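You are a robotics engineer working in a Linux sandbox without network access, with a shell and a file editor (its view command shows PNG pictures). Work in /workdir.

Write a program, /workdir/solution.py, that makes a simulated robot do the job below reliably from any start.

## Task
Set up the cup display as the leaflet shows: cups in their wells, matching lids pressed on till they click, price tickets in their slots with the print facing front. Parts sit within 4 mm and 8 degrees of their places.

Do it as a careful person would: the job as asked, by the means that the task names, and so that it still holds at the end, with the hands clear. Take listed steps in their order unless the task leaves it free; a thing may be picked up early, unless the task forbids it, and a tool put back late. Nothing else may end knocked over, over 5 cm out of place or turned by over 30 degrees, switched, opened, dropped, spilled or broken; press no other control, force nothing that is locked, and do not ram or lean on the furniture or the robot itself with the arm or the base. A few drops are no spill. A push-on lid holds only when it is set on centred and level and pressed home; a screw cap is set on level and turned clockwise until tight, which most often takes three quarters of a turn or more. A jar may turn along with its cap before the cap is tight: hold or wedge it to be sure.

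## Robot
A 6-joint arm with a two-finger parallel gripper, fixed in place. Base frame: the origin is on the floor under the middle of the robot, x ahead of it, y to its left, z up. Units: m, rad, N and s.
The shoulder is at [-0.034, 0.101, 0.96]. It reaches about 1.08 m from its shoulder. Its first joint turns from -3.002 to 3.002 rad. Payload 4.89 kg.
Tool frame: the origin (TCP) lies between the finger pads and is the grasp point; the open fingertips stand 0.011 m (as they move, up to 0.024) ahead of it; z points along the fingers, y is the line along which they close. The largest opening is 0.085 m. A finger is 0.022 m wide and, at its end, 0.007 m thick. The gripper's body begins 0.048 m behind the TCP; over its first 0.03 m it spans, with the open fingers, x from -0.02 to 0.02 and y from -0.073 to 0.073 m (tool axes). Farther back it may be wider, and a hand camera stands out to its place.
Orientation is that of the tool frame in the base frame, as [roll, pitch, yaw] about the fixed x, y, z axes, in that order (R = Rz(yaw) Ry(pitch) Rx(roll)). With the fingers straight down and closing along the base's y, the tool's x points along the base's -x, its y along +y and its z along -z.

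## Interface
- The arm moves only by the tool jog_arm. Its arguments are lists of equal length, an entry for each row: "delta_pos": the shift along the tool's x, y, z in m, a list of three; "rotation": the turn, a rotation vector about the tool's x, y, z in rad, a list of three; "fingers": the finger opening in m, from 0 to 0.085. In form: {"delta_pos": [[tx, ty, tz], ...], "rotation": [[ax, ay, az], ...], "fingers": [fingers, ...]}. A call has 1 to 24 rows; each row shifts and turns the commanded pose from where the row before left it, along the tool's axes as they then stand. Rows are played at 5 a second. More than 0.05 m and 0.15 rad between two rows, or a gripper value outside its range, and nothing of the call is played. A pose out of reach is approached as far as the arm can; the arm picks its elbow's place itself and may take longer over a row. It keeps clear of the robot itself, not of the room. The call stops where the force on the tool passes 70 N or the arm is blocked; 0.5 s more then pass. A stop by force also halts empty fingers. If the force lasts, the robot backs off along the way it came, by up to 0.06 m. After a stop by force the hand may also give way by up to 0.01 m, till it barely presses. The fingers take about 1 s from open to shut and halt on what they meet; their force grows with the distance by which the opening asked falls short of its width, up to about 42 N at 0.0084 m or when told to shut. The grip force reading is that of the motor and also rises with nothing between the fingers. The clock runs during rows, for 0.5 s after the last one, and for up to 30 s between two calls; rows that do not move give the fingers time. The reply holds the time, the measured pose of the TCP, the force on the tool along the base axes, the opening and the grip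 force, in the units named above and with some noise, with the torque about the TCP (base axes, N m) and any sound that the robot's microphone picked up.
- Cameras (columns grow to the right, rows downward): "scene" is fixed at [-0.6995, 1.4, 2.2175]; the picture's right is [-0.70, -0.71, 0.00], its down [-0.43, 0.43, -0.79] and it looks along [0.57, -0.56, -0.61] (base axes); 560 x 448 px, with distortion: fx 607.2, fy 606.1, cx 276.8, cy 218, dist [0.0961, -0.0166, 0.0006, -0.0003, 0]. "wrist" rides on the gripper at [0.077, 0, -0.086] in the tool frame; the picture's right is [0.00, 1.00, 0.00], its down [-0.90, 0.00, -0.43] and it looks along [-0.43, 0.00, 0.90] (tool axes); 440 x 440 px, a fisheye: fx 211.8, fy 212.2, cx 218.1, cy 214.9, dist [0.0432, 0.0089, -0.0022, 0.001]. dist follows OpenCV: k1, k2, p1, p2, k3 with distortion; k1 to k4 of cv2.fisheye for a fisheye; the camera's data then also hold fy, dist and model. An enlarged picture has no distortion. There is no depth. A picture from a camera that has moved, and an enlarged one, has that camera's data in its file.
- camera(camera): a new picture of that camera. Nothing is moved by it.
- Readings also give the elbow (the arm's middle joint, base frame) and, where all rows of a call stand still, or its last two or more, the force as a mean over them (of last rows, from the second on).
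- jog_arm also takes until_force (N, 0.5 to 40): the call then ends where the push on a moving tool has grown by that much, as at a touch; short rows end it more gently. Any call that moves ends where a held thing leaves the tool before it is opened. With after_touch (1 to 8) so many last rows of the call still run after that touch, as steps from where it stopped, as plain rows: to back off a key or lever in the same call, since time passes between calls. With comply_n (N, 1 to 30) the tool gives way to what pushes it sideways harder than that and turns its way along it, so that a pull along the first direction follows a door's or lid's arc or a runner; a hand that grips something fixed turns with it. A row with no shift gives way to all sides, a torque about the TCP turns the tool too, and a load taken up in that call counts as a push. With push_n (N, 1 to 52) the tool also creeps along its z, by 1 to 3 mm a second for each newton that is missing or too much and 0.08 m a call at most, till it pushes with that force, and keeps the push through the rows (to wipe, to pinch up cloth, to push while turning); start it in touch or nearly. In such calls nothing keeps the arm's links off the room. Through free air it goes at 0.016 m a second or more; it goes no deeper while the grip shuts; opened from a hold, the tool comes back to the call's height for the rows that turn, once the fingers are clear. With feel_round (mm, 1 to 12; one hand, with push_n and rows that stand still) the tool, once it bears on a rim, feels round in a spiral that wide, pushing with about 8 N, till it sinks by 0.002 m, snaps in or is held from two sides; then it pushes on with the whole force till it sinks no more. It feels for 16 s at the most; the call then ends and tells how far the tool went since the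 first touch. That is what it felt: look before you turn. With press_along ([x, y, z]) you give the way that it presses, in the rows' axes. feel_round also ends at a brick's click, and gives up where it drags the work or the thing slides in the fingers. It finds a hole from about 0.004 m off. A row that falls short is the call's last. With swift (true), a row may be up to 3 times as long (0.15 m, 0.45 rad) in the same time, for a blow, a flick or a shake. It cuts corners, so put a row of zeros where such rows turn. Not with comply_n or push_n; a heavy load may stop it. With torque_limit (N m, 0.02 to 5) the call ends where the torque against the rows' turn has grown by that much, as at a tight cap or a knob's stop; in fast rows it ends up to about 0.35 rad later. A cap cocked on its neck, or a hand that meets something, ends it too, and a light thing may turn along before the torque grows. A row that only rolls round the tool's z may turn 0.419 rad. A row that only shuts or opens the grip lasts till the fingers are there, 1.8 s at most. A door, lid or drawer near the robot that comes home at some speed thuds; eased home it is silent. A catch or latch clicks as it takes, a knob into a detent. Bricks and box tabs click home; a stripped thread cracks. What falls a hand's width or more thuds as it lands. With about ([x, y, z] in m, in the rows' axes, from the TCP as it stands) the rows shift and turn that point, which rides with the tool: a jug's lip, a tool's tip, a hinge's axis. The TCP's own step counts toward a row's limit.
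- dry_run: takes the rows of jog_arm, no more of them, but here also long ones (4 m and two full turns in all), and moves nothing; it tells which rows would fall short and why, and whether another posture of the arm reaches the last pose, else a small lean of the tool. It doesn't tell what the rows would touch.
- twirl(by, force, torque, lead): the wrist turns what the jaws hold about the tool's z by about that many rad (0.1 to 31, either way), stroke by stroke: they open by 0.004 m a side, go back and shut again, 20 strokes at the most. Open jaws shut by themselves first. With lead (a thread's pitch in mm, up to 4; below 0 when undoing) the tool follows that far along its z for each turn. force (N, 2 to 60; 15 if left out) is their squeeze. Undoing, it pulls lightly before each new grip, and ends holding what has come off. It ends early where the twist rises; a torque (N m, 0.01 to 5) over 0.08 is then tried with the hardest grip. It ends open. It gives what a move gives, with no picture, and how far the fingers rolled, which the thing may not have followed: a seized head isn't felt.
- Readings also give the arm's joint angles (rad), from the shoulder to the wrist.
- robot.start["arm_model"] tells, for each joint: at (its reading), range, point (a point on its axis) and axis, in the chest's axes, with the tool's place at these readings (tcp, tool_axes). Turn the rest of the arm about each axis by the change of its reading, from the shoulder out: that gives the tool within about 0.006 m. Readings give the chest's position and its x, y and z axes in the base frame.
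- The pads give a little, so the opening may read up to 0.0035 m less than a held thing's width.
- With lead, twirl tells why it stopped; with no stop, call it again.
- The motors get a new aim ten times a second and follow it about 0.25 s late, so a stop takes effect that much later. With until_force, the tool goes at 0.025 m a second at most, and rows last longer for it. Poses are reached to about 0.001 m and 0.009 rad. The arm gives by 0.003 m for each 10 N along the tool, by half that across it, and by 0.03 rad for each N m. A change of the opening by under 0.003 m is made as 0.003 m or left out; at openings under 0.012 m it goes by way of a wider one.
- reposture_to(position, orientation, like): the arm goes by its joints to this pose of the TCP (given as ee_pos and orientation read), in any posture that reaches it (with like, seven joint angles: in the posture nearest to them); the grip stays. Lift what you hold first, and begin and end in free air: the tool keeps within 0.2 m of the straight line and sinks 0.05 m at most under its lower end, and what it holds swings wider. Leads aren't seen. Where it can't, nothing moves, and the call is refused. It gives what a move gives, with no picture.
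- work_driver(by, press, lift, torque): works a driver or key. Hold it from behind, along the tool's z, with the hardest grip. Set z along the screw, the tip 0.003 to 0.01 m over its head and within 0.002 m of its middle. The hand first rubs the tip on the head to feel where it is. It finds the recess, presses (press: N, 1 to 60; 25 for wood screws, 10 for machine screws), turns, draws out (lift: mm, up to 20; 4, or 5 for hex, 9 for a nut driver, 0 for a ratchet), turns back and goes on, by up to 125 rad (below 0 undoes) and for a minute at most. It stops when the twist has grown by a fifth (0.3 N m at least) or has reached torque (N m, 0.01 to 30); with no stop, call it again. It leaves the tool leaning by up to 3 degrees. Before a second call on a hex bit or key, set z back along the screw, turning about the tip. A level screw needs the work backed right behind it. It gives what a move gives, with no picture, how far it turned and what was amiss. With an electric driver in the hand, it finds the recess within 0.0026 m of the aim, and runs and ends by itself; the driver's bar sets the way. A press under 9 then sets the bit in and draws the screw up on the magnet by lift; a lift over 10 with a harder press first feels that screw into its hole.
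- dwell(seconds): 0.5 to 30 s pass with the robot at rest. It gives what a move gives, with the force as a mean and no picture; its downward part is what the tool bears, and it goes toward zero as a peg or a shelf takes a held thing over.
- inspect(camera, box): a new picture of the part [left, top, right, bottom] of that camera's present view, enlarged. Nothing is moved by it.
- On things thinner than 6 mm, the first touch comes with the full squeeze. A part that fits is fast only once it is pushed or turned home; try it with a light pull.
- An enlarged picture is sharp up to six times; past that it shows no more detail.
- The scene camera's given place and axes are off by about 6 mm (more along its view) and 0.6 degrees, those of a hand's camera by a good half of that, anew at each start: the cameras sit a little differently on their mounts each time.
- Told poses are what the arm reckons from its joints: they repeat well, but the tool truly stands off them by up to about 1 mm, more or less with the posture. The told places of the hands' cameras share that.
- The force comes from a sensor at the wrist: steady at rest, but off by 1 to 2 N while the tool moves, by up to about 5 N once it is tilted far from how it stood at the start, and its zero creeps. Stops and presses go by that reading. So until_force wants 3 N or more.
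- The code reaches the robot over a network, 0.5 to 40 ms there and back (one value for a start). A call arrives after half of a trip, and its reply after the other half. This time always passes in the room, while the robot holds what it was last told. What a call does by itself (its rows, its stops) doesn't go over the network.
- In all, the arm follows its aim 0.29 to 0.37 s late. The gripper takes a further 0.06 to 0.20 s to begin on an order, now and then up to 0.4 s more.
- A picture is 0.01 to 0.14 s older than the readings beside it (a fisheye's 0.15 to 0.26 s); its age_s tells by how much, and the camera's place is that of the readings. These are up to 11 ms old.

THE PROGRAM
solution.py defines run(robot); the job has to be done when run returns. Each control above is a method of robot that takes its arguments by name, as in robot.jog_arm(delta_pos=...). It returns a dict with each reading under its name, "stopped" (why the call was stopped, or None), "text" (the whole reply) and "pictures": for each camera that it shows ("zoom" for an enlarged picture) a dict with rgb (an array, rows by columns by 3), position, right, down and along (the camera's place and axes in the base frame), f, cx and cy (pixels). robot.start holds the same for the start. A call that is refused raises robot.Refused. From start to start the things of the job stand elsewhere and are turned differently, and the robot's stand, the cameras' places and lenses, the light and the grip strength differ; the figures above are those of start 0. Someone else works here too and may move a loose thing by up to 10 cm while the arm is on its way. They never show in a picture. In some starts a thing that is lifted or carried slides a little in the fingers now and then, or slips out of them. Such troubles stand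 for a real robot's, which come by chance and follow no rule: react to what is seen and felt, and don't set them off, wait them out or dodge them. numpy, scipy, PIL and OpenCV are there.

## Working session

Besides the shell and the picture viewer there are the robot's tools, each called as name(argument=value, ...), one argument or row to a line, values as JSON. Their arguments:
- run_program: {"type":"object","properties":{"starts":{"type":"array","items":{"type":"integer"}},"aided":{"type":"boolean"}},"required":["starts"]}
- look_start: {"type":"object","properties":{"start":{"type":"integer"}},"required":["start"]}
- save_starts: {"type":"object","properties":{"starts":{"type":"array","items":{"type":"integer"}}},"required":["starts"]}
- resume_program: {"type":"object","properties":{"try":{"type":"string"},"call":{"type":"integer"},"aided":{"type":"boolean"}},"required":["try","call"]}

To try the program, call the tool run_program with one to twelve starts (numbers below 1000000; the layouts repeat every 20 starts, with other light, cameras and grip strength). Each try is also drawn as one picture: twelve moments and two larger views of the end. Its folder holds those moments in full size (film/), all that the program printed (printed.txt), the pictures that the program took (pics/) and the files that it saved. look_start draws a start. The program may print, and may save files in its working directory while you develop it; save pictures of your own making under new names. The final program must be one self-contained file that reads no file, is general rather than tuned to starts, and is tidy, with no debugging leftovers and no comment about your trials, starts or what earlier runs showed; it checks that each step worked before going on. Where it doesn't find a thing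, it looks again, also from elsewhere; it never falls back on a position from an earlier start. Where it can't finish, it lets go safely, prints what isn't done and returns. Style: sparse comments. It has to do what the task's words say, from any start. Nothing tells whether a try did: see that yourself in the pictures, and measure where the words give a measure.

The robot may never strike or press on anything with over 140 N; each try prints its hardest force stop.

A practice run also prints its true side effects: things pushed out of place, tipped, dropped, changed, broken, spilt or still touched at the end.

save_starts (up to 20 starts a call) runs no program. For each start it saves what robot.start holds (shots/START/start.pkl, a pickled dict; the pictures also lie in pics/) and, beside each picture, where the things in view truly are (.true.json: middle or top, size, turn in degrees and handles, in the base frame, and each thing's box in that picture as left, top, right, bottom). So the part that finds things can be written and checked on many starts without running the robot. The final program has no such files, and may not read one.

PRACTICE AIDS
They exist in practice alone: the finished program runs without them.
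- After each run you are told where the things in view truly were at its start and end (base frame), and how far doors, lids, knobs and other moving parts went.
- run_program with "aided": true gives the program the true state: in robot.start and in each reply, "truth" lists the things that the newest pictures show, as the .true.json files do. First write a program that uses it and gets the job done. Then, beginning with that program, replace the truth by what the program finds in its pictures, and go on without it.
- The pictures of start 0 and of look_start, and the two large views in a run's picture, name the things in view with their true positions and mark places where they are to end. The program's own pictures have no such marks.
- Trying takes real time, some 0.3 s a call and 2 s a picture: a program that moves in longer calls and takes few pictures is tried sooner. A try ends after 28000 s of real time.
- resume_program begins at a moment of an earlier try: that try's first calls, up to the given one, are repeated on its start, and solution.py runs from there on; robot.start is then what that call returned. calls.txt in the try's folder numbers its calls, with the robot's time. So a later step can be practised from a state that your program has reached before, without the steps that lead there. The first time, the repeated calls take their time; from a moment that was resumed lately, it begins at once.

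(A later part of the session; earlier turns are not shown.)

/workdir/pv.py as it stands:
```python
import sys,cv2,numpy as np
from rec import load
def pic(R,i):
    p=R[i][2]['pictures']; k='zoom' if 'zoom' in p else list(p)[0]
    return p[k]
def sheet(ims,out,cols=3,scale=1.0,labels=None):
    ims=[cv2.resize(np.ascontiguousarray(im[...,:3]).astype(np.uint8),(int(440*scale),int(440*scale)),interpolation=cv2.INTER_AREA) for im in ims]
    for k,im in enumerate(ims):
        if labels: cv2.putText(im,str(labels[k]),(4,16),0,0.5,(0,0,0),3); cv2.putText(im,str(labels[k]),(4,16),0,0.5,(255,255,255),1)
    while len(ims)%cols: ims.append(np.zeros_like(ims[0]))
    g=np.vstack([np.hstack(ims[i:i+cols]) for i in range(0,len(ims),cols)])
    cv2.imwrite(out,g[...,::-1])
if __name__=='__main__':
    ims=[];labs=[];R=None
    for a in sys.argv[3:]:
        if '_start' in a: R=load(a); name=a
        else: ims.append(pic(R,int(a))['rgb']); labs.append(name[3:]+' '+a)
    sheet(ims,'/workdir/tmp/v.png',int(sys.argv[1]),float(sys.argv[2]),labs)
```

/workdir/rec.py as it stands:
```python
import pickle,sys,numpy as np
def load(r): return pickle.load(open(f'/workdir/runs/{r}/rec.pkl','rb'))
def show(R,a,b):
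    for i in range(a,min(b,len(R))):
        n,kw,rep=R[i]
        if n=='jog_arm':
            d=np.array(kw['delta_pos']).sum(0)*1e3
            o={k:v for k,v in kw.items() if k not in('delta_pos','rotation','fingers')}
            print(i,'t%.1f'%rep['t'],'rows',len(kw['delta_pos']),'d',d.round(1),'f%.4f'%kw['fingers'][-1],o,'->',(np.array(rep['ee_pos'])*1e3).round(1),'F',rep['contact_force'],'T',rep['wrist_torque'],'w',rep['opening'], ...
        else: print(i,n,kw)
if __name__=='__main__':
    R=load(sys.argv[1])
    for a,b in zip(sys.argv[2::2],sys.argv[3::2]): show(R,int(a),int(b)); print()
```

run_program(
  starts=[82,85,86,87,88,89,90,91,92,93,94,95],
)

```text
start 82: the program ran to its end; ended at 531 s after 531 calls; force stops 0; side effects: none; picture: runs/029_start82/film.png
truly, at the start (base frame, m): yellow cup middle [0.705, 0.54, 0.749], turned -90.0 degrees; red cup middle [0.606, 0.475, 0.752], turned -46.0 degrees; green cup middle [0.79, 0.457, 0.754], turned -90.0 degrees; orange cup middle [0.62, 0.54, 0.757], turned -90.0 degrees; blue cup middle [0.79, 0.54, 0.76], turned -90.0 degrees; purple cup middle [0.705, 0.457, 0.762], turned -90.0 degrees; yellow price ticket middle [0.617, 0.215, 0.752], turned -90.0 degrees; red price ticket middle [0.617, 0.084, 0.752], turned -90.0 degrees; green price ticket middle [0.617, 0.345, 0.752], turned -90.0 degrees; orange price ticket middle [0.617, 0.019, 0.752], turned -90.0 degrees; blue price ticket middle [0.617, 0.149, 0.752], turned -90.0 degrees; purple price ticket middle [0.617, 0.28, 0.752], turned -90.0 degrees; yellow lid middle [0.615, -0.178, 0.737], turned -90.0 degrees; red lid middle [0.789, -0.178, 0.737], turned -90.0 degrees; green lid middle [0.702,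 -0.093, 0.737], turned -90.0 degrees; orange lid middle [0.789, -0.093, 0.737], turned -90.0 degrees
truly, at the end (base frame, m): yellow cup middle [0.771, 0.352, 0.771], turned -90.0 degrees; red cup middle [0.771, 0.283, 0.774], turned -46.0 degrees; green cup middle [0.772, 0.216, 0.776], turned -90.0 degrees; orange cup middle [0.771, 0.148, 0.779], turned -90.0 degrees; blue cup middle [0.771, 0.081, 0.782], turned -90.0 degrees; purple cup middle [0.772, 0.013, 0.784], turned -89.0 degrees; yellow price ticket middle [0.701, 0.352, 0.755], turned -90.0 degrees; red price ticket middle [0.701, 0.284, 0.755], turned -90.0 degrees; green price ticket middle [0.701, 0.216, 0.755], turned -90.0 degrees; orange price ticket middle [0.701, 0.149, 0.755], turned -90.0 degrees; blue price ticket middle [0.701, 0.081, 0.755], turned -90.0 degrees; purple price ticket middle [0.701, 0.013, 0.755], turned -90.0 degrees; yellow lid middle [0.771, 0.352, 0.787], turned -90.0 degrees; red lid middle [0.771, 0.283, 0.792], turned -70.0 degrees; green lid middle [0.772, 0.216, 0.797], turned -90.0 degrees; orange lid middle [0.771, 0.148, 0.803], turned -130.0 degrees
The display is set up.

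start 85: the program ran to its end; ended at 2819 s after 3829 calls; force stops 0; side effects: none; picture: runs/029_start85/film.png
truly, at the start (base frame, m): yellow cup middle [0.555, 0.49, 0.749], turned -90.0 degrees; red cup middle [0.47, 0.407, 0.752], turned -90.0 degrees; green cup middle [0.64, 0.407, 0.754], turned -90.0 degrees; orange cup middle [0.47, 0.49, 0.757], turned -90.0 degrees; blue cup middle [0.64, 0.49, 0.76], turned -90.0 degrees; purple cup middle [0.555, 0.407, 0.762], turned -90.0 degrees; yellow price ticket middle [0.467, 0.165, 0.752], turned -90.0 degrees; red price ticket middle [0.467, 0.034, 0.752], turned -90.0 degrees; green price ticket middle [0.467, 0.295, 0.752], turned -90.0 degrees; orange price ticket middle [0.467, -0.031, 0.752], turned -90.0 degrees; blue price ticket middle [0.467, 0.099, 0.752], turned -90.0 degrees; purple price ticket middle [0.467, 0.23, 0.752], turned -90.0 degrees; yellow lid middle [0.465, -0.228, 0.737], turned -90.0 degrees; red lid middle [0.631, -0.246, 0.737], turned 141.0 degrees; green lid middle [0.552, -0.143, 0.737], turned -90.0 degrees; orange lid middle [0.639, -0.143, 0.737], turned -90.0 degrees
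truly, at the end (base frame, m): red cup middle [0.62, 0.231, 0.774], turned -99.0 degrees; green cup middle [0.621, 0.162, 0.776], turned -92.0 degrees; orange cup middle [0.472, 0.405, 0.757], turned 151.0 degrees; blue cup middle [0.622, 0.027, 0.782], turned -75.0 degrees; purple cup middle [0.622, -0.041, 0.784], turned -81.0 degrees; yellow price ticket middle [0.551, 0.298, 0.755], turned -90.0 degrees; red price ticket middle [0.551, 0.229, 0.755], turned -90.0 degrees; green price ticket middle [0.551, 0.163, 0.755], turned -90.0 degrees; orange price ticket middle [0.551, 0.094, 0.755], turned -90.0 degrees; blue price ticket middle [0.55, 0.027, 0.755], turned -90.0 degrees; purple price ticket middle [0.551, -0.042, 0.755], turned -90.0 degrees; yellow lid middle [0.621, 0.298, 0.787], turned -91.0 degrees; red lid middle [0.62, 0.231, 0.792], turned 144.0 degrees; green lid middle [0.621, 0.162, 0.797], turned -101.0 degrees; orange lid middle [0.639, -0.143, 0.737], turned -90.0 degrees; blue lid middle [0.622, 0.027, 0.808], turned 124.0 degrees
orange cup: the way was cut short: stopped in row 13: the held thing left the tool; the commanded pose is now 
orange cup: the hand has no room to take it
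orange cup: the hand has no room to take it
orange cup: it does not sit in its place
orange cup: it does not go in
orange cup: it does not go in
orange cup: it does not go in
orange cup: it does not go in
purple lid: it does not go in
purple lid: it does not go in
purple lid: it does not sit in its place
blue lid: it does not go in
blue lid: it does not go in
blue lid: it does not go in
blue lid: it does not go in
blue lid: it does not go in
blue lid: it does not go in
blue lid: it does not go in
blue lid: it does not sit in its place
green lid: it does not go in
green lid: it does not go in
green lid: it does not go in
green lid: it does not sit in its place
red lid: it does not go in
yellow lid: it does not go in
Not done: orange cup, orange lid, blue lid

start 86: the program ran to its end; ended at 504 s after 507 calls; force stops 0; side effects: none; picture: runs/029_start86/film.png
truly, at the start (base frame, m): yellow cup middle [0.655, 0.39, 0.749], turned -90.0 degrees; red cup middle [0.57, 0.307, 0.752], turned -90.0 degrees; green cup middle [0.754, 0.321, 0.754], turned -56.0 degrees; orange cup middle [0.561, 0.378, 0.757], turned -9.0 degrees; blue cup middle [0.74, 0.39, 0.76], turned -90.0 degrees; purple cup middle [0.655, 0.307, 0.762], turned -90.0 degrees; yellow price ticket middle [0.567, 0.065, 0.752], turned -90.0 degrees; red price ticket middle [0.567, -0.066, 0.752], turned -90.0 degrees; green price ticket middle [0.567, 0.195, 0.752], turned -90.0 degrees; orange price ticket middle [0.567, -0.131, 0.752], turned -90.0 degrees; blue price ticket middle [0.567, -0.001, 0.752], turned -90.0 degrees; purple price ticket middle [0.567, 0.13, 0.752], turned -90.0 degrees; yellow lid middle [0.565, -0.328, 0.737], turned -90.0 degrees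; red lid middle [0.739, -0.328, 0.737], turned -90.0 degrees; green lid middle [0.652, -0.243, 0.737], turned -90.0 degrees; orange lid middle [0.739, -0.243, 0.737], turned -90.0 degrees
truly, at the end (base frame, m): yellow cup middle [0.721, 0.202, 0.771], turned -90.0 degrees; red cup middle [0.722, 0.133, 0.774], turned -90.0 degrees; green cup middle [0.721, 0.066, 0.776], turned -55.0 degrees; orange cup middle [0.72, -0.002, 0.779], turned -9.0 degrees; blue cup middle [0.722, -0.07, 0.782], turned -90.0 degrees; purple cup middle [0.722, -0.137, 0.784], turned -91.0 degrees; yellow price ticket middle [0.651, 0.201, 0.755], turned -90.0 degrees; red price ticket middle [0.651, 0.133, 0.755], turned -90.0 degrees; green price ticket middle [0.651, 0.066, 0.755], turned -90.0 degrees; orange price ticket middle [0.651, -0.002, 0.755], turned -90.0 degrees; blue price ticket middle [0.651, -0.069, 0.755], turned -90.0 degrees; purple price ticket middle [0.651, -0.137, 0.755], turned -90.0 degrees; yellow lid middle [0.721, 0.202, 0.787], turned -90.0 degrees; red lid middle [0.722, 0.133, 0.792], turned -70.0 degrees; green lid middle [0.721, 0.066, 0.797], turned -90.0 degrees; orange lid middle [0.72, -0.002, 0.803], turned -130.0 degrees
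The display is set up.

start 87: the program ran to its end; ended at 503 s after 503 calls; force stops 0; side effects: none; picture: runs/029_start87/film.png
truly, at the start (base frame, m): yellow cup middle [0.7, 0.402, 0.749], turned -145.0 degrees; red cup middle [0.62, 0.307, 0.752], turned -90.0 degrees; green cup middle [0.79, 0.307, 0.754], turned -90.0 degrees; orange cup middle [0.62, 0.39, 0.757], turned -90.0 degrees; blue cup middle [0.79, 0.39, 0.76], turned -90.0 degrees; purple cup middle [0.691, 0.304, 0.762], turned 12.0 degrees; yellow price ticket middle [0.617, 0.065, 0.752], turned -90.0 degrees; red price ticket middle [0.617, -0.066, 0.752], turned -90.0 degrees; green price ticket middle [0.617, 0.195, 0.752], turned -90.0 degrees; orange price ticket middle [0.617, -0.131, 0.752], turned -90.0 degrees; blue price ticket middle [0.617, -0.001, 0.752], turned -90.0 degrees; purple price ticket middle [0.617, 0.13, 0.752], turned -90.0 degrees; yellow lid middle [0.615, -0.328, 0.737], turned -90.0 degrees; red lid middle [0.789, -0.328, 0.737], turned -90.0 degrees; green lid middle [0.702, -0.243, 0.737], turned -90.0 degrees; orange lid middle [0.789, -0.243, 0.737], turned -90.0 degrees
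truly, at the end (base frame, m): yellow cup middle [0.771, 0.202, 0.771], turned -145.0 degrees; red cup middle [0.771, 0.134, 0.774], turned -90.0 degrees; green cup middle [0.77, 0.067, 0.776], turned -90.0 degrees; orange cup middle [0.771, -0.001, 0.779], turned -90.0 degrees; blue cup middle [0.77, -0.069, 0.782], turned -90.0 degrees; purple cup middle [0.773, -0.137, 0.784], turned 14.0 degrees; yellow price ticket middle [0.701, 0.201, 0.755], turned -90.0 degrees; red price ticket middle [0.701, 0.135, 0.755], turned -90.0 degrees; green price ticket middle [0.701, 0.065, 0.755], turned -90.0 degrees; orange price ticket middle [0.701, -0.001, 0.755], turned -90.0 degrees; blue price ticket middle [0.701, -0.069, 0.755], turned -90.0 degrees; purple price ticket middle [0.701, -0.137, 0.755], turned -90.0 degrees; yellow lid middle [0.771, 0.202, 0.787], turned -91.0 degrees; red lid middle [0.771, 0.134, 0.792], turned -70.0 degrees; green lid middle [0.77, 0.067, 0.797], turned -90.0 degrees; orange lid middle [0.771, -0.001, 0.803], turned -129.0 degrees
The display is set up.

start 88: the program ran to its end; ended at 513 s after 526 calls; force stops 0; side effects: none; picture: runs/029_start88/film.png
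truly, at the start (base frame, m): yellow cup middle [0.605, 0.44, 0.749], turned -90.0 degrees; red cup middle [0.52, 0.357, 0.752], turned -90.0 degrees; green cup middle [0.69, 0.357, 0.754], turned -90.0 degrees; orange cup middle [0.52, 0.44, 0.757], turned -90.0 degrees; blue cup middle [0.69, 0.44, 0.76], turned -90.0 degrees; purple cup middle [0.605, 0.357, 0.762], turned -90.0 degrees; yellow price ticket middle [0.517, 0.115, 0.752], turned -90.0 degrees; red price ticket middle [0.517, -0.016, 0.752], turned -90.0 degrees; green price ticket middle [0.517, 0.245, 0.752], turned -90.0 degrees; orange price ticket middle [0.517, -0.081, 0.752], turned -90.0 degrees; blue price ticket middle [0.517, 0.049, 0.752], turned -90.0 degrees; purple price ticket middle [0.517, 0.18, 0.752], turned -90.0 degrees; yellow lid middle [0.515, -0.278, 0.737], turned -90.0 degrees; red lid middle [0.689, -0.278, 0.737], turned -90.0 degrees; green lid middle [0.602, -0.193, 0.737], turned -90.0 degrees; orange lid middle [0.689, -0.193, 0.737], turned -90.0 degrees
truly, at the end (base frame, m): yellow cup middle [0.671, 0.252, 0.771], turned -90.0 degrees; red cup middle [0.672, 0.183, 0.774], turned -90.0 degrees; green cup middle [0.67, 0.115, 0.776], turned -90.0 degrees; orange cup middle [0.671, 0.049, 0.779], turned -88.0 degrees; blue cup middle [0.67, -0.02, 0.782], turned -91.0 degrees; purple cup middle [0.672, -0.087, 0.784], turned -92.0 degrees; yellow price ticket middle [0.601, 0.251, 0.755], turned -90.0 degrees; red price ticket middle [0.601, 0.184, 0.755], turned -90.0 degrees; green price ticket middle [0.601, 0.117, 0.755], turned -90.0 degrees; orange price ticket middle [0.601, 0.048, 0.755], turned -90.0 degrees; blue price ticket middle [0.601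, -0.02, 0.755], turned -90.0 degrees; purple price ticket middle [0.601, -0.087, 0.755], turned -90.0 degrees; yellow lid middle [0.671, 0.252, 0.787], turned -90.0 degrees; red lid middle [0.672, 0.183, 0.792], turned -59.0 degrees; green lid middle [0.67, 0.115, 0.797], turned -90.0 degrees; orange lid middle [0.671, 0.049, 0.803], turned -130.0 degrees
The display is set up.

start 89: the program ran to its end; ended at 491 s after 515 calls; force stops 0; side effects: none; picture: runs/029_start89/film.png
truly, at the start (base frame, m): yellow cup middle [0.655, 0.49, 0.749], turned -90.0 degrees; red cup middle [0.569, 0.388, 0.752], turned -157.0 degrees; green cup middle [0.74, 0.407, 0.754], turned -90.0 degrees; orange cup middle [0.58, 0.508, 0.757], turned -117.0 degrees; blue cup middle [0.74, 0.49, 0.76], turned -90.0 degrees; purple cup middle [0.655, 0.407, 0.762], turned -90.0 degrees; yellow price ticket middle [0.567, 0.165, 0.752], turned -90.0 degrees; red price ticket middle [0.567, 0.034, 0.752], turned -90.0 degrees; green price ticket middle [0.567, 0.295, 0.752], turned -90.0 degrees; orange price ticket middle [0.567, -0.031, 0.752], turned -90.0 degrees; blue price ticket middle [0.567, 0.099, 0.752], turned -90.0 degrees; purple price ticket middle [0.567, 0.23, 0.752], turned -90.0 degrees; yellow lid middle [0.582, -0.241, 0.737], turned 166.0 degrees; red lid middle [0.739, -0.228, 0.737], turned -90.0 degrees; green lid middle [0.652, -0.143, 0.737], turned -90.0 degrees; orange lid middle [0.739, -0.143, 0.737], turned -90.0 degrees
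truly, at the end (base frame, m): yellow cup middle [0.722, 0.302, 0.771], turned -89.0 degrees; red cup middle [0.721, 0.234, 0.774], turned -157.0 degrees; green cup middle [0.721, 0.166, 0.776], turned -90.0 degrees; orange cup middle [0.72, 0.098, 0.779], turned -116.0 degrees; blue cup middle [0.721, 0.03, 0.782], turned -90.0 degrees; purple cup middle [0.722, -0.038, 0.784], turned -90.0 degrees; yellow price ticket middle [0.651, 0.302, 0.755], turned -90.0 degrees; red price ticket middle [0.651, 0.234, 0.755], turned -90.0 degrees; green price ticket middle [0.651, 0.166, 0.755], turned -90.0 degrees; orange price ticket middle [0.651, 0.099, 0.755], turned -90.0 degrees; blue price ticket middle [0.651, 0.031, 0.755], turned -90.0 degrees; purple price ticket middle [0.651, -0.037, 0.755], turned -90.0 degrees; yellow lid middle [0.722, 0.302, 0.787], turned 166.0 degrees; red lid middle [0.721, 0.234, 0.792], turned -59.0 degrees; green lid middle [0.721, 0.166, 0.797], turned -90.0 degrees; orange lid middle [0.72, 0.098, 0.803], turned -130.0 degrees
The display is set up.

start 90: the program ran to its end; ended at 502 s after 505 calls; force stops 0; side effects: none; picture: runs/029_start90/film.png
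truly, at the start (base frame, m): yellow cup middle [0.545, 0.33, 0.749], turned -72.0 degrees; red cup middle [0.47, 0.257, 0.752], turned -90.0 degrees; green cup middle [0.64, 0.257, 0.754], turned -90.0 degrees; orange cup middle [0.47, 0.34, 0.757], turned -90.0 degrees; blue cup middle [0.64, 0.34, 0.76], turned -90.0 degrees; purple cup middle [0.555, 0.257, 0.762], turned -90.0 degrees; yellow price ticket middle [0.467, 0.015, 0.752], turned -90.0 degrees; red price ticket middle [0.467, -0.116, 0.752], turned -90.0 degrees; green price ticket middle [0.467, 0.145, 0.752], turned -90.0 degrees; orange price ticket middle [0.467, -0.181, 0.752], turned -90.0 degrees; blue price ticket middle [0.467, -0.051, 0.752], turned -90.0 degrees; purple price ticket middle [0.467, 0.08, 0.752], turned -90.0 degrees; yellow lid middle [0.465, -0.378, 0.737], turned -90.0 degrees; red lid middle [0.639, -0.378, 0.737], turned -90.0 degrees; green lid middle [0.552, -0.293, 0.737], turned -90.0 degrees; orange lid middle [0.639, -0.293, 0.737], turned -90.0 degrees
truly, at the end (base frame, m): yellow cup middle [0.62, 0.152, 0.771], turned -73.0 degrees; red cup middle [0.621, 0.084, 0.774], turned -90.0 degrees; green cup middle [0.622, 0.015, 0.776], turned -88.0 degrees; orange cup middle [0.62, -0.051, 0.779], turned -89.0 degrees; blue cup middle [0.621, -0.12, 0.782], turned -90.0 degrees; purple cup middle [0.622, -0.187, 0.784], turned -89.0 degrees; yellow price ticket middle [0.551, 0.151, 0.755], turned -90.0 degrees; red price ticket middle [0.551, 0.084, 0.755], turned -90.0 degrees; green price ticket middle [0.551, 0.015, 0.755], turned -90.0 degrees; orange price ticket middle [0.552, -0.052, 0.755], turned -90.0 degrees; blue price ticket middle [0.551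, -0.12, 0.755], turned -90.0 degrees; purple price ticket middle [0.551, -0.188, 0.755], turned -90.0 degrees; yellow lid middle [0.62, 0.152, 0.787], turned -90.0 degrees; red lid middle [0.621, 0.084, 0.792], turned -70.0 degrees; green lid middle [0.622, 0.015, 0.797], turned -90.0 degrees; orange lid middle [0.62, -0.051, 0.803], turned -130.0 degrees
The display is set up.

start 91: the program ran to its end; ended at 505 s after 504 calls; force stops 0; side effects: none; picture: runs/029_start91/film.png
truly, at the start (base frame, m): yellow cup middle [0.705, 0.49, 0.749], turned -90.0 degrees; red cup middle [0.637, 0.407, 0.752], turned -27.0 degrees; green cup middle [0.79, 0.407, 0.754], turned -90.0 degrees; orange cup middle [0.62, 0.49, 0.757], turned -90.0 degrees; blue cup middle [0.79, 0.49, 0.76], turned -90.0 degrees; purple cup middle [0.705, 0.407, 0.762], turned -90.0 degrees; yellow price ticket middle [0.617, 0.165, 0.752], turned -90.0 degrees; red price ticket middle [0.617, 0.034, 0.752], turned -90.0 degrees; green price ticket middle [0.617, 0.295, 0.752], turned -90.0 degrees; orange price ticket middle [0.617, -0.031, 0.752], turned -90.0 degrees; blue price ticket middle [0.617, 0.099, 0.752], turned -90.0 degrees; purple price ticket middle [0.617, 0.23, 0.752], turned -90.0 degrees; yellow lid middle [0.597, -0.247, 0.737], turned 138.0 degrees; red lid middle [0.789, -0.228, 0.737], turned -90.0 degrees; green lid middle [0.702, -0.143, 0.737], turned -90.0 degrees; orange lid middle [0.789, -0.143, 0.737], turned -90.0 degrees
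truly, at the end (base frame, m): yellow cup middle [0.771, 0.302, 0.771], turned -90.0 degrees; red cup middle [0.77, 0.233, 0.774], turned -24.0 degrees; green cup middle [0.772, 0.165, 0.776], turned -90.0 degrees; orange cup middle [0.772, 0.098, 0.779], turned -89.0 degrees; blue cup middle [0.77, 0.03, 0.782], turned -90.0 degrees; purple cup middle [0.772, -0.038, 0.784], turned -89.0 degrees; yellow price ticket middle [0.701, 0.302, 0.755], turned -90.0 degrees; red price ticket middle [0.701, 0.233, 0.755], turned -90.0 degrees; green price ticket middle [0.701, 0.166, 0.755], turned -90.0 degrees; orange price ticket middle [0.701, 0.098, 0.755], turned -90.0 degrees; blue price ticket middle [0.701, 0.031, 0.755], turned -90.0 degrees; purple price ticket middle [0.702, -0.037, 0.755], turned -90.0 degrees; yellow lid middle [0.771, 0.302, 0.787], turned 139.0 degrees; red lid middle [0.77, 0.233, 0.792], turned -59.0 degrees; green lid middle [0.772, 0.165, 0.797], turned -89.0 degrees; orange lid middle [0.772, 0.098, 0.803], turned -129.0 degrees
The display is set up.

start 92: the program ran to its end; ended at 513 s after 530 calls; force stops 0; side effects: none; picture: runs/029_start92/film.png
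truly, at the start (base frame, m): yellow cup middle [0.555, 0.39, 0.749], turned -90.0 degrees; red cup middle [0.47, 0.307, 0.752], turned -90.0 degrees; green cup middle [0.64, 0.307, 0.754], turned -90.0 degrees; orange cup middle [0.47, 0.39, 0.757], turned -90.0 degrees; blue cup middle [0.64, 0.39, 0.76], turned -90.0 degrees; purple cup middle [0.555, 0.307, 0.762], turned -90.0 degrees; yellow price ticket middle [0.467, 0.065, 0.752], turned -90.0 degrees; red price ticket middle [0.467, -0.066, 0.752], turned -90.0 degrees; green price ticket middle [0.467, 0.195, 0.752], turned -90.0 degrees; orange price ticket middle [0.467, -0.131, 0.752], turned -90.0 degrees; blue price ticket middle [0.467, -0.001, 0.752], turned -90.0 degrees; purple price ticket middle [0.467, 0.13, 0.752], turned -90.0 degrees; yellow lid middle [0.479, -0.341, 0.737], turned -34.0 degrees; red lid middle [0.639, -0.328, 0.737], turned -90.0 degrees; green lid middle [0.538, -0.247, 0.737], turned 5.0 degrees; orange lid middle [0.639, -0.243, 0.737], turned -90.0 degrees
truly, at the end (base frame, m): yellow cup middle [0.622, 0.202, 0.771], turned -90.0 degrees; red cup middle [0.622, 0.134, 0.774], turned -90.0 degrees; green cup middle [0.622, 0.066, 0.776], turned -90.0 degrees; orange cup middle [0.622, -0.002, 0.779], turned -89.0 degrees; blue cup middle [0.621, -0.07, 0.782], turned -88.0 degrees; purple cup middle [0.622, -0.137, 0.784], turned -90.0 degrees; yellow price ticket middle [0.551, 0.202, 0.755], turned -90.0 degrees; red price ticket middle [0.551, 0.134, 0.755], turned -90.0 degrees; green price ticket middle [0.551, 0.066, 0.755], turned -90.0 degrees; orange price ticket middle [0.551, -0.002, 0.755], turned -90.0 degrees; blue price ticket middle [0.551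, -0.07, 0.755], turned -90.0 degrees; purple price ticket middle [0.551, -0.137, 0.755], turned -90.0 degrees; yellow lid middle [0.622, 0.202, 0.787], turned -33.0 degrees; red lid middle [0.622, 0.134, 0.792], turned -70.0 degrees; green lid middle [0.622, 0.066, 0.797], turned 5.0 degrees; orange lid middle [0.622, -0.002, 0.803], turned -129.0 degrees
green ticket: the way was cut short: stopped in row 4: the held thing left the tool; the commanded pose is now
The display is set up.

start 93: the program ran to its end; ended at 524 s after 553 calls; force stops 0; side effects: none; picture: runs/029_start93/film.png
truly, at the start (base frame, m): yellow cup middle [0.755, 0.49, 0.749], turned -90.0 degrees; red cup middle [0.67, 0.407, 0.752], turned -90.0 degrees; green cup middle [0.84, 0.407, 0.754], turned -90.0 degrees; orange cup middle [0.67, 0.49, 0.757], turned -90.0 degrees; blue cup middle [0.84, 0.49, 0.76], turned -90.0 degrees; purple cup middle [0.755, 0.407, 0.762], turned -90.0 degrees; yellow price ticket middle [0.667, 0.165, 0.752], turned -90.0 degrees; red price ticket middle [0.667, 0.034, 0.752], turned -90.0 degrees; green price ticket middle [0.667, 0.295, 0.752], turned -90.0 degrees; orange price ticket middle [0.667, -0.031, 0.752], turned -90.0 degrees; blue price ticket middle [0.667, 0.099, 0.752], turned -90.0 degrees; purple price ticket middle [0.667, 0.23, 0.752], turned -90.0 degrees; yellow lid middle [0.665, -0.228, 0.737], turned -90.0 degrees; red lid middle [0.839, -0.228, 0.737], turned -90.0 degrees; green lid middle [0.752, -0.143, 0.737], turned -90.0 degrees; orange lid middle [0.839, -0.143, 0.737], turned -90.0 degrees
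truly, at the end (base frame, m): yellow cup middle [0.821, 0.303, 0.771], turned -90.0 degrees; red cup middle [0.82, 0.234, 0.774], turned -90.0 degrees; green cup middle [0.82, 0.166, 0.776], turned -90.0 degrees; orange cup middle [0.82, 0.098, 0.779], turned -90.0 degrees; blue cup middle [0.821, 0.031, 0.782], turned -70.0 degrees; purple cup middle [0.822, -0.037, 0.784], turned -90.0 degrees; yellow price ticket middle [0.751, 0.302, 0.755], turned -90.0 degrees; red price ticket middle [0.751, 0.234, 0.755], turned -90.0 degrees; green price ticket middle [0.751, 0.166, 0.755], turned -90.0 degrees; orange price ticket middle [0.751, 0.099, 0.755], turned -90.0 degrees; blue price ticket middle [0.751, 0.031, 0.755], turned -90.0 degrees; purple price ticket middle [0.751, -0.037, 0.755], turned -90.0 degrees; yellow lid middle [0.821, 0.303, 0.787], turned -90.0 degrees; red lid middle [0.82, 0.234, 0.792], turned -56.0 degrees; green lid middle [0.82, 0.166, 0.797], turned -90.0 degrees; orange lid middle [0.82, 0.098, 0.803], turned -130.0 degrees
The display is set up.

start 94: the program ran to its end; ended at 491 s after 504 calls; force stops 0; side effects: none; picture: runs/029_start94/film.png
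truly, at the start (base frame, m): yellow cup middle [0.655, 0.44, 0.749], turned -90.0 degrees; red cup middle [0.57, 0.357, 0.752], turned -90.0 degrees; green cup middle [0.74, 0.357, 0.754], turned -90.0 degrees; orange cup middle [0.57, 0.44, 0.757], turned -90.0 degrees; blue cup middle [0.745, 0.459, 0.76], turned -104.0 degrees; purple cup middle [0.655, 0.357, 0.762], turned -90.0 degrees; yellow price ticket middle [0.567, 0.115, 0.752], turned -90.0 degrees; red price ticket middle [0.567, -0.016, 0.752], turned -90.0 degrees; green price ticket middle [0.567, 0.245, 0.752], turned -90.0 degrees; orange price ticket middle [0.567, -0.081, 0.752], turned -90.0 degrees; blue price ticket middle [0.567, 0.049, 0.752], turned -90.0 degrees; purple price ticket middle [0.567, 0.18, 0.752], turned -90.0 degrees; yellow lid middle [0.569, -0.293, 0.737], turned -168.0 degrees; red lid middle [0.739, -0.278, 0.737], turned -90.0 degrees; green lid middle [0.652, -0.193, 0.737], turned -90.0 degrees; orange lid middle [0.739, -0.193, 0.737], turned -90.0 degrees
truly, at the end (base frame, m): yellow cup middle [0.721, 0.251, 0.771], turned -90.0 degrees; red cup middle [0.721, 0.183, 0.774], turned -90.0 degrees; green cup middle [0.72, 0.116, 0.776], turned -90.0 degrees; orange cup middle [0.72, 0.049, 0.779], turned -90.0 degrees; blue cup middle [0.721, -0.02, 0.782], turned -104.0 degrees; purple cup middle [0.722, -0.087, 0.784], turned -89.0 degrees; yellow price ticket middle [0.651, 0.251, 0.755], turned -90.0 degrees; red price ticket middle [0.651, 0.184, 0.755], turned -90.0 degrees; green price ticket middle [0.651, 0.115, 0.755], turned -90.0 degrees; orange price ticket middle [0.651, 0.048, 0.755], turned -90.0 degrees; blue price ticket middle [0.651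, -0.019, 0.755], turned -90.0 degrees; purple price ticket middle [0.651, -0.087, 0.755], turned -90.0 degrees; yellow lid middle [0.721, 0.251, 0.787], turned -168.0 degrees; red lid middle [0.721, 0.183, 0.792], turned -60.0 degrees; green lid middle [0.72, 0.116, 0.797], turned -90.0 degrees; orange lid middle [0.72, 0.049, 0.803], turned -129.0 degrees
The display is set up.

start 95: the program ran to its end; ended at 485 s after 505 calls; force stops 0; side effects: none; picture: runs/029_start95/film.png
truly, at the start (base frame, m): yellow cup middle [0.74, 0.347, 0.749], turned 1.0 degrees; red cup middle [0.67, 0.257, 0.752], turned -90.0 degrees; green cup middle [0.84, 0.257, 0.754], turned -90.0 degrees; orange cup middle [0.67, 0.34, 0.757], turned -90.0 degrees; blue cup middle [0.84, 0.34, 0.76], turned -90.0 degrees; purple cup middle [0.755, 0.257, 0.762], turned -90.0 degrees; yellow price ticket middle [0.667, 0.015, 0.752], turned -90.0 degrees; red price ticket middle [0.667, -0.116, 0.752], turned -90.0 degrees; green price ticket middle [0.667, 0.145, 0.752], turned -90.0 degrees; orange price ticket middle [0.667, -0.181, 0.752], turned -90.0 degrees; blue price ticket middle [0.667, -0.051, 0.752], turned -90.0 degrees; purple price ticket middle [0.667, 0.08, 0.752], turned -90.0 degrees; yellow lid middle [0.681, -0.374, 0.737], turned 92.0 degrees; red lid middle [0.839, -0.378, 0.737], turned -90.0 degrees; green lid middle [0.752, -0.293, 0.737], turned -90.0 degrees; orange lid middle [0.839, -0.293, 0.737], turned -90.0 degrees
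truly, at the end (base frame, m): yellow cup middle [0.82, 0.152, 0.771], turned 4.0 degrees; red cup middle [0.821, 0.083, 0.774], turned -90.0 degrees; green cup middle [0.821, 0.015, 0.776], turned -90.0 degrees; orange cup middle [0.821, -0.052, 0.779], turned -90.0 degrees; blue cup middle [0.821, -0.119, 0.782], turned -90.0 degrees; purple cup middle [0.822, -0.187, 0.784], turned -90.0 degrees; yellow price ticket middle [0.751, 0.151, 0.755], turned -90.0 degrees; red price ticket middle [0.752, 0.084, 0.755], turned -90.0 degrees; green price ticket middle [0.751, 0.017, 0.755], turned -90.0 degrees; orange price ticket middle [0.751, -0.051, 0.755], turned -90.0 degrees; blue price ticket middle [0.751, -0.119, 0.755], turned -90.0 degrees; purple price ticket middle [0.751, -0.187, 0.755], turned -90.0 degrees; yellow lid middle [0.82, 0.152, 0.787], turned 92.0 degrees; red lid middle [0.821, 0.083, 0.792], turned -81.0 degrees; green lid middle [0.821, 0.015, 0.797], turned -90.0 degrees; orange lid middle [0.821, -0.052, 0.803], turned -130.0 degrees
The display is set up.
```

```bash
cd /workdir && grep -n "" runs/029_start85/log.txt | cut -c1-230 | head -130
```

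```text
1:     fit_stand [620.59 132.64 734.11] [-0.   0.2  0. ] sup 0.99
2:  [23 32s] survey [620.59 132.64 734.11] [-0.   0.2  0. ] mount [-3.78  3.4   5.19 -7.5   1.59 -4.07] white [109.05 100.92  90.05]
3:yc:[555 490] rc:[470 407] gc:[640 408] oc:[470 490] bc:[640 490] pc:[555 407] yl:[ 465 -228] rl:[ 631 -246] gl:[ 552 -143] ol:[ 639 -143] bl:[ 449 -146] pl:[ 552 -228] yt:[467 164] rt:[467  34] gt:[467 295] ot:[467 -31] bt:[467 
4:  [25 37s] confirm purple cup True sup [0.86] [554.9  407.44 764.6 ] [ 0.   0.  -0.2]
5:  [28 42s] close_on True w 0.0535 rise 45
6:  [28 42s] pick purple cup w 0.0535 f 30 yaw -90 lean -0 final True in_hand [-0.46  0.   33.3 ] [-127.3 -127.3    0. ]
7:  [30 47s] weigh_grip True w 0.0532 sup [0.34, 0.75] change [ 0.55 -1.33 -2.68] [ 2.4 -1.   0. ]
8:  [30 47s] sees_stand True
9:  [35 54s] sink short 1.3 off [-0.5   0.31] F [-0.1, 0.1, 0.2]
10:  [38 57s] seated purple cup True sup 0.85 [-0.81 -0.18  0.42] [ 0.6 -0.1 -0. ]
11:  [40 61s] confirm blue cup True sup [0.9] [639.88 490.3  761.99] [0.  0.  0.1]
12:  [43 66s] close_on True w 0.0508 rise 45
13:  [43 66s] pick blue cup w 0.0508 f 30 yaw -90 lean 0 final True in_hand [ 0.1  -0.   31.61] [-127.3 -127.3    0. ]
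14:  [45 71s] weigh_grip True w 0.0505 sup [0.45, 0.76] change [ 0.81  1.41 -1.82] [-2.8 -0.2  0. ]
15:  [45 71s] sees_stand True
16:  [48 76s] sink short 1.2 off [0.29 0.11] F [0.0, 0.0, 0.3]
17:  [51 79s] seated blue cup True sup 0.85 [ 0.21 -0.09  0.65] [ 0.5 -0.  -0. ]
18:  [53 83s] confirm orange cup True sup [0.83] [469.95 490.43 759.39] [ 0.  -0.  -0.1]
19:  [56 88s] close_on True w 0.0475 rise 45
20:  [56 88s] pick orange cup w 0.0475 f 30 yaw -90 lean -0 final True in_hand [ 0.63 -0.   29.71] [-127.3 -127.3    0. ]
21:   ! 57 91.2 [0.5766, 0.2144, 0.8468] stopped in row 13: the held thing left the tool; the command None
22:>> orange cup: the way was cut short: stopped in row 13: the held thing left the tool; the commanded pose is now the measured one
23:  [67 108s] locate orange cup at [499.97 260.06 749.11] True sup [0.33, 0.21, 0.77, 0.79, 0.77, 0.78, 0.76, 0.41, -0.77, -0.77, -0.77, -0.77, -0.77, -0.44] [504.77 264.06 755.24] [ 79.1 -39.   55.1]
24:  [67 108s] search orange cup [504.77 264.06 755.24] [ 79.1 -39.   55.1]
25:>> orange cup: the hand has no room to take it
26:  [69 112s] confirm green cup True sup [0.86] [640.15 407.42 756.38] [0.  0.  0.3]
27:  [72 117s] close_on True w 0.0435 rise 45
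28:  [72 117s] pick green cup w 0.0435 f 30 yaw -90 lean -0 final True in_hand [ 0.76 -0.   26.92] [-127.3 -127.3    0. ]
29:  [74 120s] weigh_grip True w 0.0435 sup [0.75, 0.76] change [ 0.14  0.17 -0.32] [-0.  -0.4  0. ]
30:  [74 120s] sees_stand True
31:  [77 125s] sink short 0.7 off [-0.27 -0.28] F [0.4, 0.2, 0.4]
32:  [80 129s] seated green cup True sup 0.84 [-0.38 -0.34  0.47] [ 0.7 -0.5 -0. ]
33:  [82 132s] confirm red cup True sup [0.89] [469.9  407.14 753.83] [0.  0.  0.1]
34:  [85 137s] close_on True w 0.0395 rise 45
35:  [85 137s] pick red cup w 0.0395 f 31 yaw -90 lean 0 final True in_hand [-0.26 -0.   24.87] [-127.3 -127.3    0. ]
36:  [87 140s] weigh_grip True w 0.0395 sup [0.81, 0.79] change [ 0.7   0.07 -0.85] [ 0.1 -0.3 -0. ]
37:  [87 140s] sees_stand True
38:  [90 145s] sink short 1.3 off [ 0.32 -0.06] F [-0.1, 0.0, 0.1]
39:  [93 148s] seated red cup True sup 0.82 [ 0.16 -0.7   0.58] [ 0.3 -0.4 -0. ]
40:  [95 151s] confirm yellow cup True sup [0.91] [554.64 490.25 751.61] [ 0.  -0.   0.9]
41:  [98 157s] close_on True w 0.0367 rise 45
42:  [98 157s] pick yellow cup w 0.0367 f 31 yaw -90 lean -0 final True in_hand [-0.3   0.   22.69] [-127.3 -127.3    0. ]
43:  [100 160s] weigh_grip True w 0.0367 sup [0.82, 0.81] change [ 0.69  0.17 -0.38] [-0.1 -0.7 -0. ]
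44:  [100 160s] sees_stand True
45:  [103 164s] sink short 1.0 off [-0.56  0.77] F [0.0, 0.3, 0.6]
46:  [106 168s] seated yellow cup True sup 0.80 [-0.75 -0.35 -0.05] [-0.3 -0.3  0. ]
47:  [114 181s] locate orange cup at [506.98 262.84 749.11] True sup [0.26, 0.17, 0.8, 0.79, 0.79, 0.79, 0.79, 0.8, -0.8, -0.79, -0.79, -0.8, -0.79, -0.8] [504.82 264.07 755.33] [ 80.5  19.8 -10.6]
48:  [114 181s] search orange cup [504.82 264.07 755.33] [ 80.5  19.8 -10.6]
49:>> orange cup: the hand has no room to take it
50:  [122 196s] locate orange cup at [496.92 262.21 749.11] True sup [0.33, 0.21, 0.79, 0.79, 0.78, 0.8, 0.79, 0.36, -0.8, -0.79, -0.79, -0.79, -0.79, -0.39] [504.73 264.03 755.57] [80.8 19.7 -9.9]
51:  [122 196s] search orange cup [504.73 264.03 755.57] [80.8 19.7 -9.9]
52:  [124 200s] confirm orange cup True sup [0.84] [504.81 264.01 755.41] [ 80.8  19.6 -10. ]
53:  [127 206s] close_on True w 0.0425 rise 45
54:  [127 206s] pick orange cup w 0.0425 f 38 yaw -83 lean 0 final False in_hand [-4.69 -0.   17.6 ] [-74.4 -74.4  65.8]
55:  [129 209s] weigh_grip True w 0.0425 sup [0.88, 0.9] change [-0.04 -0.35  0.58] [ 0.1  0.1 -0.2]
56:  [133 217s] set_down [469.93 407.07 755.28] [83.7  0.   0. ]
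57:  [136 221s] confirm orange cup True sup [0.73] [469.21 405.29 754.88] [83.8  0.1  0. ]
58:  [140 229s] close_on True w 0.0465 rise 70
59:  [140 229s] pick orange cup w 0.0465 f 23 yaw -90 lean -51 final True in_hand [12.98  0.   24.3 ] [-109.  -109.    31.5]
60:  [142 233s] weigh_grip True w 0.0460 sup [0.08, 0.15] change [-0. -0. -0.] [ 0. -0. -0.]
61:  [142 233s] sees_stand True
62:  [147 240s] sink short 5.2 off [-1.15 -0.1 ] F [0.1, 0.9, -0.6]
63:  [150 242s] weigh_grip True w 0.0460 sup [0.08, 0.14] change [0. 0. 0.] [ 0. -0. -0.]
64:  [150 242s] sees_stand True
65:  [153 247s] sink short -0.3 off [1.35 0.9 ] F [0.0, 2.3, -0.1]
66:  [156 251s] seated orange cup False sup 0.17 [-0.94 -2.22  0.33] [-0.1 -0.2  0. ]
67:>> orange cup: it does not sit in its place
68:  [163 263s] locate orange cup at [620.77  98.74 781.37] True sup [0.29, 0.7, 0.7, 0.71, 0.43, 0.7, 0.39, -0.31, -0.73, -0.73, -0.72, -0.44, -0.72, -0.38] [621.15  91.64 783.81] [-99.9   8.5   9.4]
69:  [163 263s] search orange cup [621.15  91.64 783.81] [-99.9   8.5   9.4]
70:  [166 272s] confirm orange cup True sup [0.67] [620.45  93.77 783.59] [-100.     7.5   10.2]
71:  [170 279s] close_on False w 0.0615 rise 45
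72:  [178 292s] locate orange cup at [620.45  93.77 783.59] True sup [0.23, 0.7, 0.72, 0.73, 0.39, 0.39, 0.43, -0.28, -0.7, -0.71, -0.74, -0.44, -0.38, -0.43] [617.    88.59 784.26] [-91.8 -59.9 -59. ]
73:  [181 301s] confirm orange cup True sup [0.65] [618.02  90.61 784.15] [-92.8 -58.8 -59.9]
74:  [183 304s] close_on False w 0.0625 rise 46
75:  [191 317s] locate orange cup at [618.02  90.61 784.15] True sup [0.25, 0.74, 0.72, 0.74, 0.43, 0.38, 0.41, -0.31, -0.71, -0.71, -0.71, -0.47, -0.36, -0.43] [617.23  88.44 784.37] [-93.2 -56.6 -56.6]
76:  [193 320s] confirm orange cup True sup [0.76] [617.38  89.05 784.41] [-93.  -56.7 -56.4]
77:  [196 325s] close_on True w 0.0465 rise 45
78:  [196 325s] pick orange cup w 0.0465 f 23 yaw -99 lean 25 final False in_hand [-24.52  -0.    22.54] [79.  79.  62.4]
79:  [199 335s] weigh_grip True w 0.0465 sup [0.77, 0.77] change [ 0.26  0.62 -0.59] [-0. -0. -0.]
80:  [203 343s] set_down [469.93 407.07 759.36] [  0.   0. 135.]
81:  [207 352s] confirm orange cup True sup [0.83] [469.18 405.12 758.62] [ -0.1   0.3 135.1]
82:  [210 358s] close_on True w 0.0475 rise 45
83:  [210 358s] pick orange cup w 0.0475 f 30 yaw -90 lean -0 final True in_hand [-1.03 -0.   29.48] [127.2 127.2   0.3]
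84:  [212 362s] weigh_grip True w 0.0475 sup [0.8, 0.79] change [ 1.05 -0.16 -1.03] [-0.  -0.2  0. ]
85:  [212 362s] sees_stand True
86:  [217 368s] sink short 12.4 off [-0.39 -0.11] F [-0.4, 0.2, 0.4]
87:  [220 370s] weigh_grip True w 0.0475 sup [0.8, 0.8] change [ 0.28  0.01 -0.08] [ 0.  0. -0.]
88:  [220 370s] sees_stand True
89:  [223 373s] sink short 12.5 off [1.12 0.37] F [0.0, 0.5, 0.4]
90:  [226 376s] weigh_grip True w 0.0475 sup [0.78, 0.78] change [-0.37  0.19  0.06] [ 0.  0. -0.]
91:  [226 376s] sees_stand True
92:  [229 380s] sink short 12.4 off [-1.3  0.4] F [-0.1, 0.3, 0.2]
93:  [232 382s] weigh_grip True w 0.0475 sup [0.78, 0.78] change [ 0.03  0.1  -0.25] [-0.  0. -0.]
94:  [232 382s] sees_stand True
95:  [235 385s] sink short 12.5 off [-0.3 -0.3] F [-0.5, 0.8, 0.0]
96:  [238 388s] weigh_grip True w 0.0475 sup [0.78, 0.79] change [ 0.03 -0.19 -0.06] [0.  0.1 0. ]
97:  [238 388s] sees_stand True
98:  [243 393s] sink short 12.6 off [0.51 0.93] F [-0.3, 0.5, 0.0]
99:  [246 396s] weigh_grip True w 0.0475 sup [0.79, 0.79] change [ 0.04 -0.13  0.13] [-0. -0.  0.]
100:  [246 396s] sees_stand True
101:  [249 399s] sink short 12.6 off [ 0.13 -0.96] F [-0.3, 0.4, 0.5]
102:  [252 402s] weigh_grip True w 0.0475 sup [0.79, 0.79] change [-0.01  0.14  0.08] [0.  0.1 0. ]
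103:  [252 402s] sees_stand True
104:  [255 405s] sink short 12.4 off [2.07 1.83] F [-0.3, 0.4, 0.5]
105:  [258 408s] weigh_grip True w 0.0475 sup [0.78, 0.78] change [ 0.18  0.16 -0.25] [-0.  0.  0.]
106:  [258 408s] sees_stand True
107:  [261 411s] sink short 12.6 off [-1.46 -1.49] F [-0.2, 0.7, 0.2]
108:  [264 414s] weigh_grip True w 0.0475 sup [0.79, 0.78] change [-0.05 -0.18  0.2 ] [0.  0.1 0. ]
109:  [264 414s] sees_stand True
110:  [267 418s] sink short 8.4 off [ 1.95 -2.33] F [-0.2, 0.8, -0.3]
111:  [270 420s] weigh_grip True w 0.0475 sup [0.78, 0.78] change [-0.06  0.15 -0.05] [-0.  -0.3  0. ]
112:  [270 420s] sees_stand True
113:  [273 424s] sink short 12.4 off [-1.65  1.86] F [-0.2, 0.8, 0.3]
114:>> orange cup: it does not go in
115:  [277 430s] weigh_grip True w 0.0475 sup [0.8, 0.8] change [-0.42 -0.07  0.01] [ 0. -0. -0.]
116:  [281 438s] set_down [469.93 407.07 759.48] [0.1 0.4 0. ]
117:  [289 452s] locate orange cup at [479.6  408.2  749.11] True sup [0.79, 0.85, 0.83, -0.79, 0.78, 0.79, 0.33, 0.78, 0.79, 0.79, 0.35, -0.8, -0.8, -0.33, -0.8, -0.8, -0.8, -0.36] [470.32 407.53 759.36] [ -0.   0. 145.]
118:  [289 452s] search orange cup [470.32 407.53 759.36] [ -0.   0. 145.]
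119:  [291 456s] confirm orange cup True sup [0.84] [470.25 407.59 759.49] [ -0.   -0.  145.3]
120:  [294 462s] close_on True w 0.0475 rise 45
121:  [294 462s] pick orange cup w 0.0475 f 30 yaw -90 lean 0 final True in_hand [-0.45 -0.   30.21] [-127.3 -127.3    0. ]
122:  [296 466s] weigh_grip True w 0.0475 sup [0.78, 0.78] change [ 0.48 -0.38 -0.19] [-0.1 -0.3  0. ]
123:  [296 466s] sees_stand True
124:  [299 469s] sink short 12.4 off [ 0.07 -0.24] F [-0.1, 0.8, 0.7]
125:  [302 472s] weigh_grip True w 0.0475 sup [0.79, 0.79] change [-0.03  0.22 -0.16] [-0.1  0.1 -0. ]
126:  [302 472s] sees_stand True
127:  [305 475s] sink short 12.7 off [1.39 0.03] F [-0.2, 0.8, -0.1]
128:  [308 478s] weigh_grip True w 0.0475 sup [0.78, 0.78] change [-0.18  0.63  0.07] [0.  0.1 0. ]
129:  [308 478s] sees_stand True
130:  [311 481s] sink short 12.4 off [-1.37  0.39] F [-0.2, 0.7, 0.2]
```

```bash
cd /workdir && python3 rec.py 029_start85 137 157 | cut -c1-200; python3 pv.py 3 1.0 029_start85 135 142 150 156 158 212
```

```text
137 t222.6 rows 3 d [-7.6 -0.6  4.3] f0.0620 {} -> [469.  377.  822.3] F [0.6, -1.7, -0.2] T [0.18, 0.06, 0.11] w 0.062 0.1  
138 t225.8 rows 13 d [-48.4   0.2  38.5] f0.0620 {'until_force': 5} -> [469.1 378.2 759.9] F [0.3, -2.2, 0.1] T [0.19, 0.03, 0.09] w 0.062 0.2  
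139 t226.9 rows 2 d [-0.   0.  -0.1] f0.0620 {} -> [469.1 378.2 759.8] F [0.3, -2.2, 0.1] T [0.17, 0.03, 0.08] w 0.062 0.1  
140 t228.7 rows 4 d [0. 0. 0.] f0.0400 {} -> [469.1 378.2 759.9] F [0.1, -1.9, 0.0] T [0.16, 0.02, 0.06] w 0.0465 23.0  
141 t233.3 rows 20 d [-141.3  151.2  -99.6] f0.0400 {} -> [621.  101.5 836.6] F [-0.1, 1.1, -0.3] T [-0.16, -0.01, -0.02] w 0.046 22.1  
142 inspect {'camera': 'wrist', 'box': [136, 138, 310, 311]}
143 t234.2 rows 1 d [-0.1 -0.1  0.1] f0.0400 {} -> [621.  101.6 836.7] F [0.0, 1.2, -0.6] T [-0.18, 0.0, -0.02] w 0.046 22.6  
144 t235.6 rows 4 d [ 6.8 -0.  11. ] f0.0400 {'until_force': 3} -> [621.3 101.2 824.6] F [0.3, 0.9, -0.4] T [-0.1, 0.01, -0.04] w 0.046 22.0  
145 t236.6 rows 2 d [-0.3 -0.3  0.2] f0.0400 {} -> [621.2 101.2 824.6] F [0.2, 0.9, -0.4] T [-0.11, 0.01, -0.03] w 0.046 22.5  
146 t237.7 rows 2 d [-0.3 -0.3  0.2] f0.0400 {} -> [620.2 100.9 824.5] F [0.2, 0.7, -0.3] T [-0.09, 0.02, -0.03] w 0.046 22.1  
147 t239.7 rows 11 d [11.2  0.1 17.8] f0.0400 {'until_force': 3} -> [619.7 100.6 814. ] F [0.1, 0.9, -0.6] T [-0.13, 0.02, -0.02] w 0.046 21.9 stopped in row 8: the force on the tool changed by as muc
148 t241.0 rows 3 d [-4.3 -0.  -6.8] f0.0400 {} -> [621.  101.1 822.5] F [0.2, 1.0, -0.7] T [-0.15, 0.01, -0.04] w 0.046 22.5  
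149 t242.2 rows 3 d [ -7.3   0.3 -12.4] f0.0400 {} -> [620.9 100.8 836.8] F [0.4, 0.8, -0.9] T [-0.15, 0.05, -0.06] w 0.046 21.7  
150 inspect {'camera': 'wrist', 'box': [136, 138, 310, 311]}
151 t243.0 rows 1 d [-0.   1.2  0. ] f0.0400 {} -> [621.8 101.2 836.6] F [0.0, 0.9, -1.0] T [-0.17, 0.0, -0.03] w 0.046 22.0  
152 t244.4 rows 4 d [ 6.8  0.1 10.9] f0.0400 {'until_force': 3} -> [621.8 101.1 823.9] F [0.3, 0.8, -0.2] T [-0.09, 0.02, -0.03] w 0.046 21.5  
153 t247.2 rows 11 d [11.2  0.1 17.8] f0.0400 {'until_force': 3} -> [622.2 101.6 808.5] F [0.0, 2.3, -0.1] T [-0.13, 0.04, -0.08] w 0.046 22.6 stopped in row 11: the force on the tool changed by as mu
154 t248.8 rows 3 d [0. 0. 0.] f0.0600 {} -> [622.5 100.4 808.2] F [0.2, 0.8, -0.4] T [-0.12, 0.02, -0.04] w 0.06 0.0  
155 t250.6 rows 6 d [-21.3  -0.1 -33.8] f0.0600 {} -> [622.1 101.6 847.6] F [0.2, 0.9, -0.7] T [-0.15, 0.03, -0.07] w 0.06 0.1  
156 inspect {'camera': 'wrist', 'box': [154, 108, 287, 242]}
Traceback (most recent call last):
  File "/workdir/pv.py", line 17, in <module>
    else: ims.append(pic(R,int(a))['rgb']); labs.append(name[3:]+' '+a)
                     ~~~^^^^^^^^^^
  File "/workdir/pv.py", line 4, in pic
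    p=R[i][2]['pictures']; k='zoom' if 'zoom' in p else list(p)[0]
                                                        ~~~~~~~^^^
IndexError: list index out of range
```

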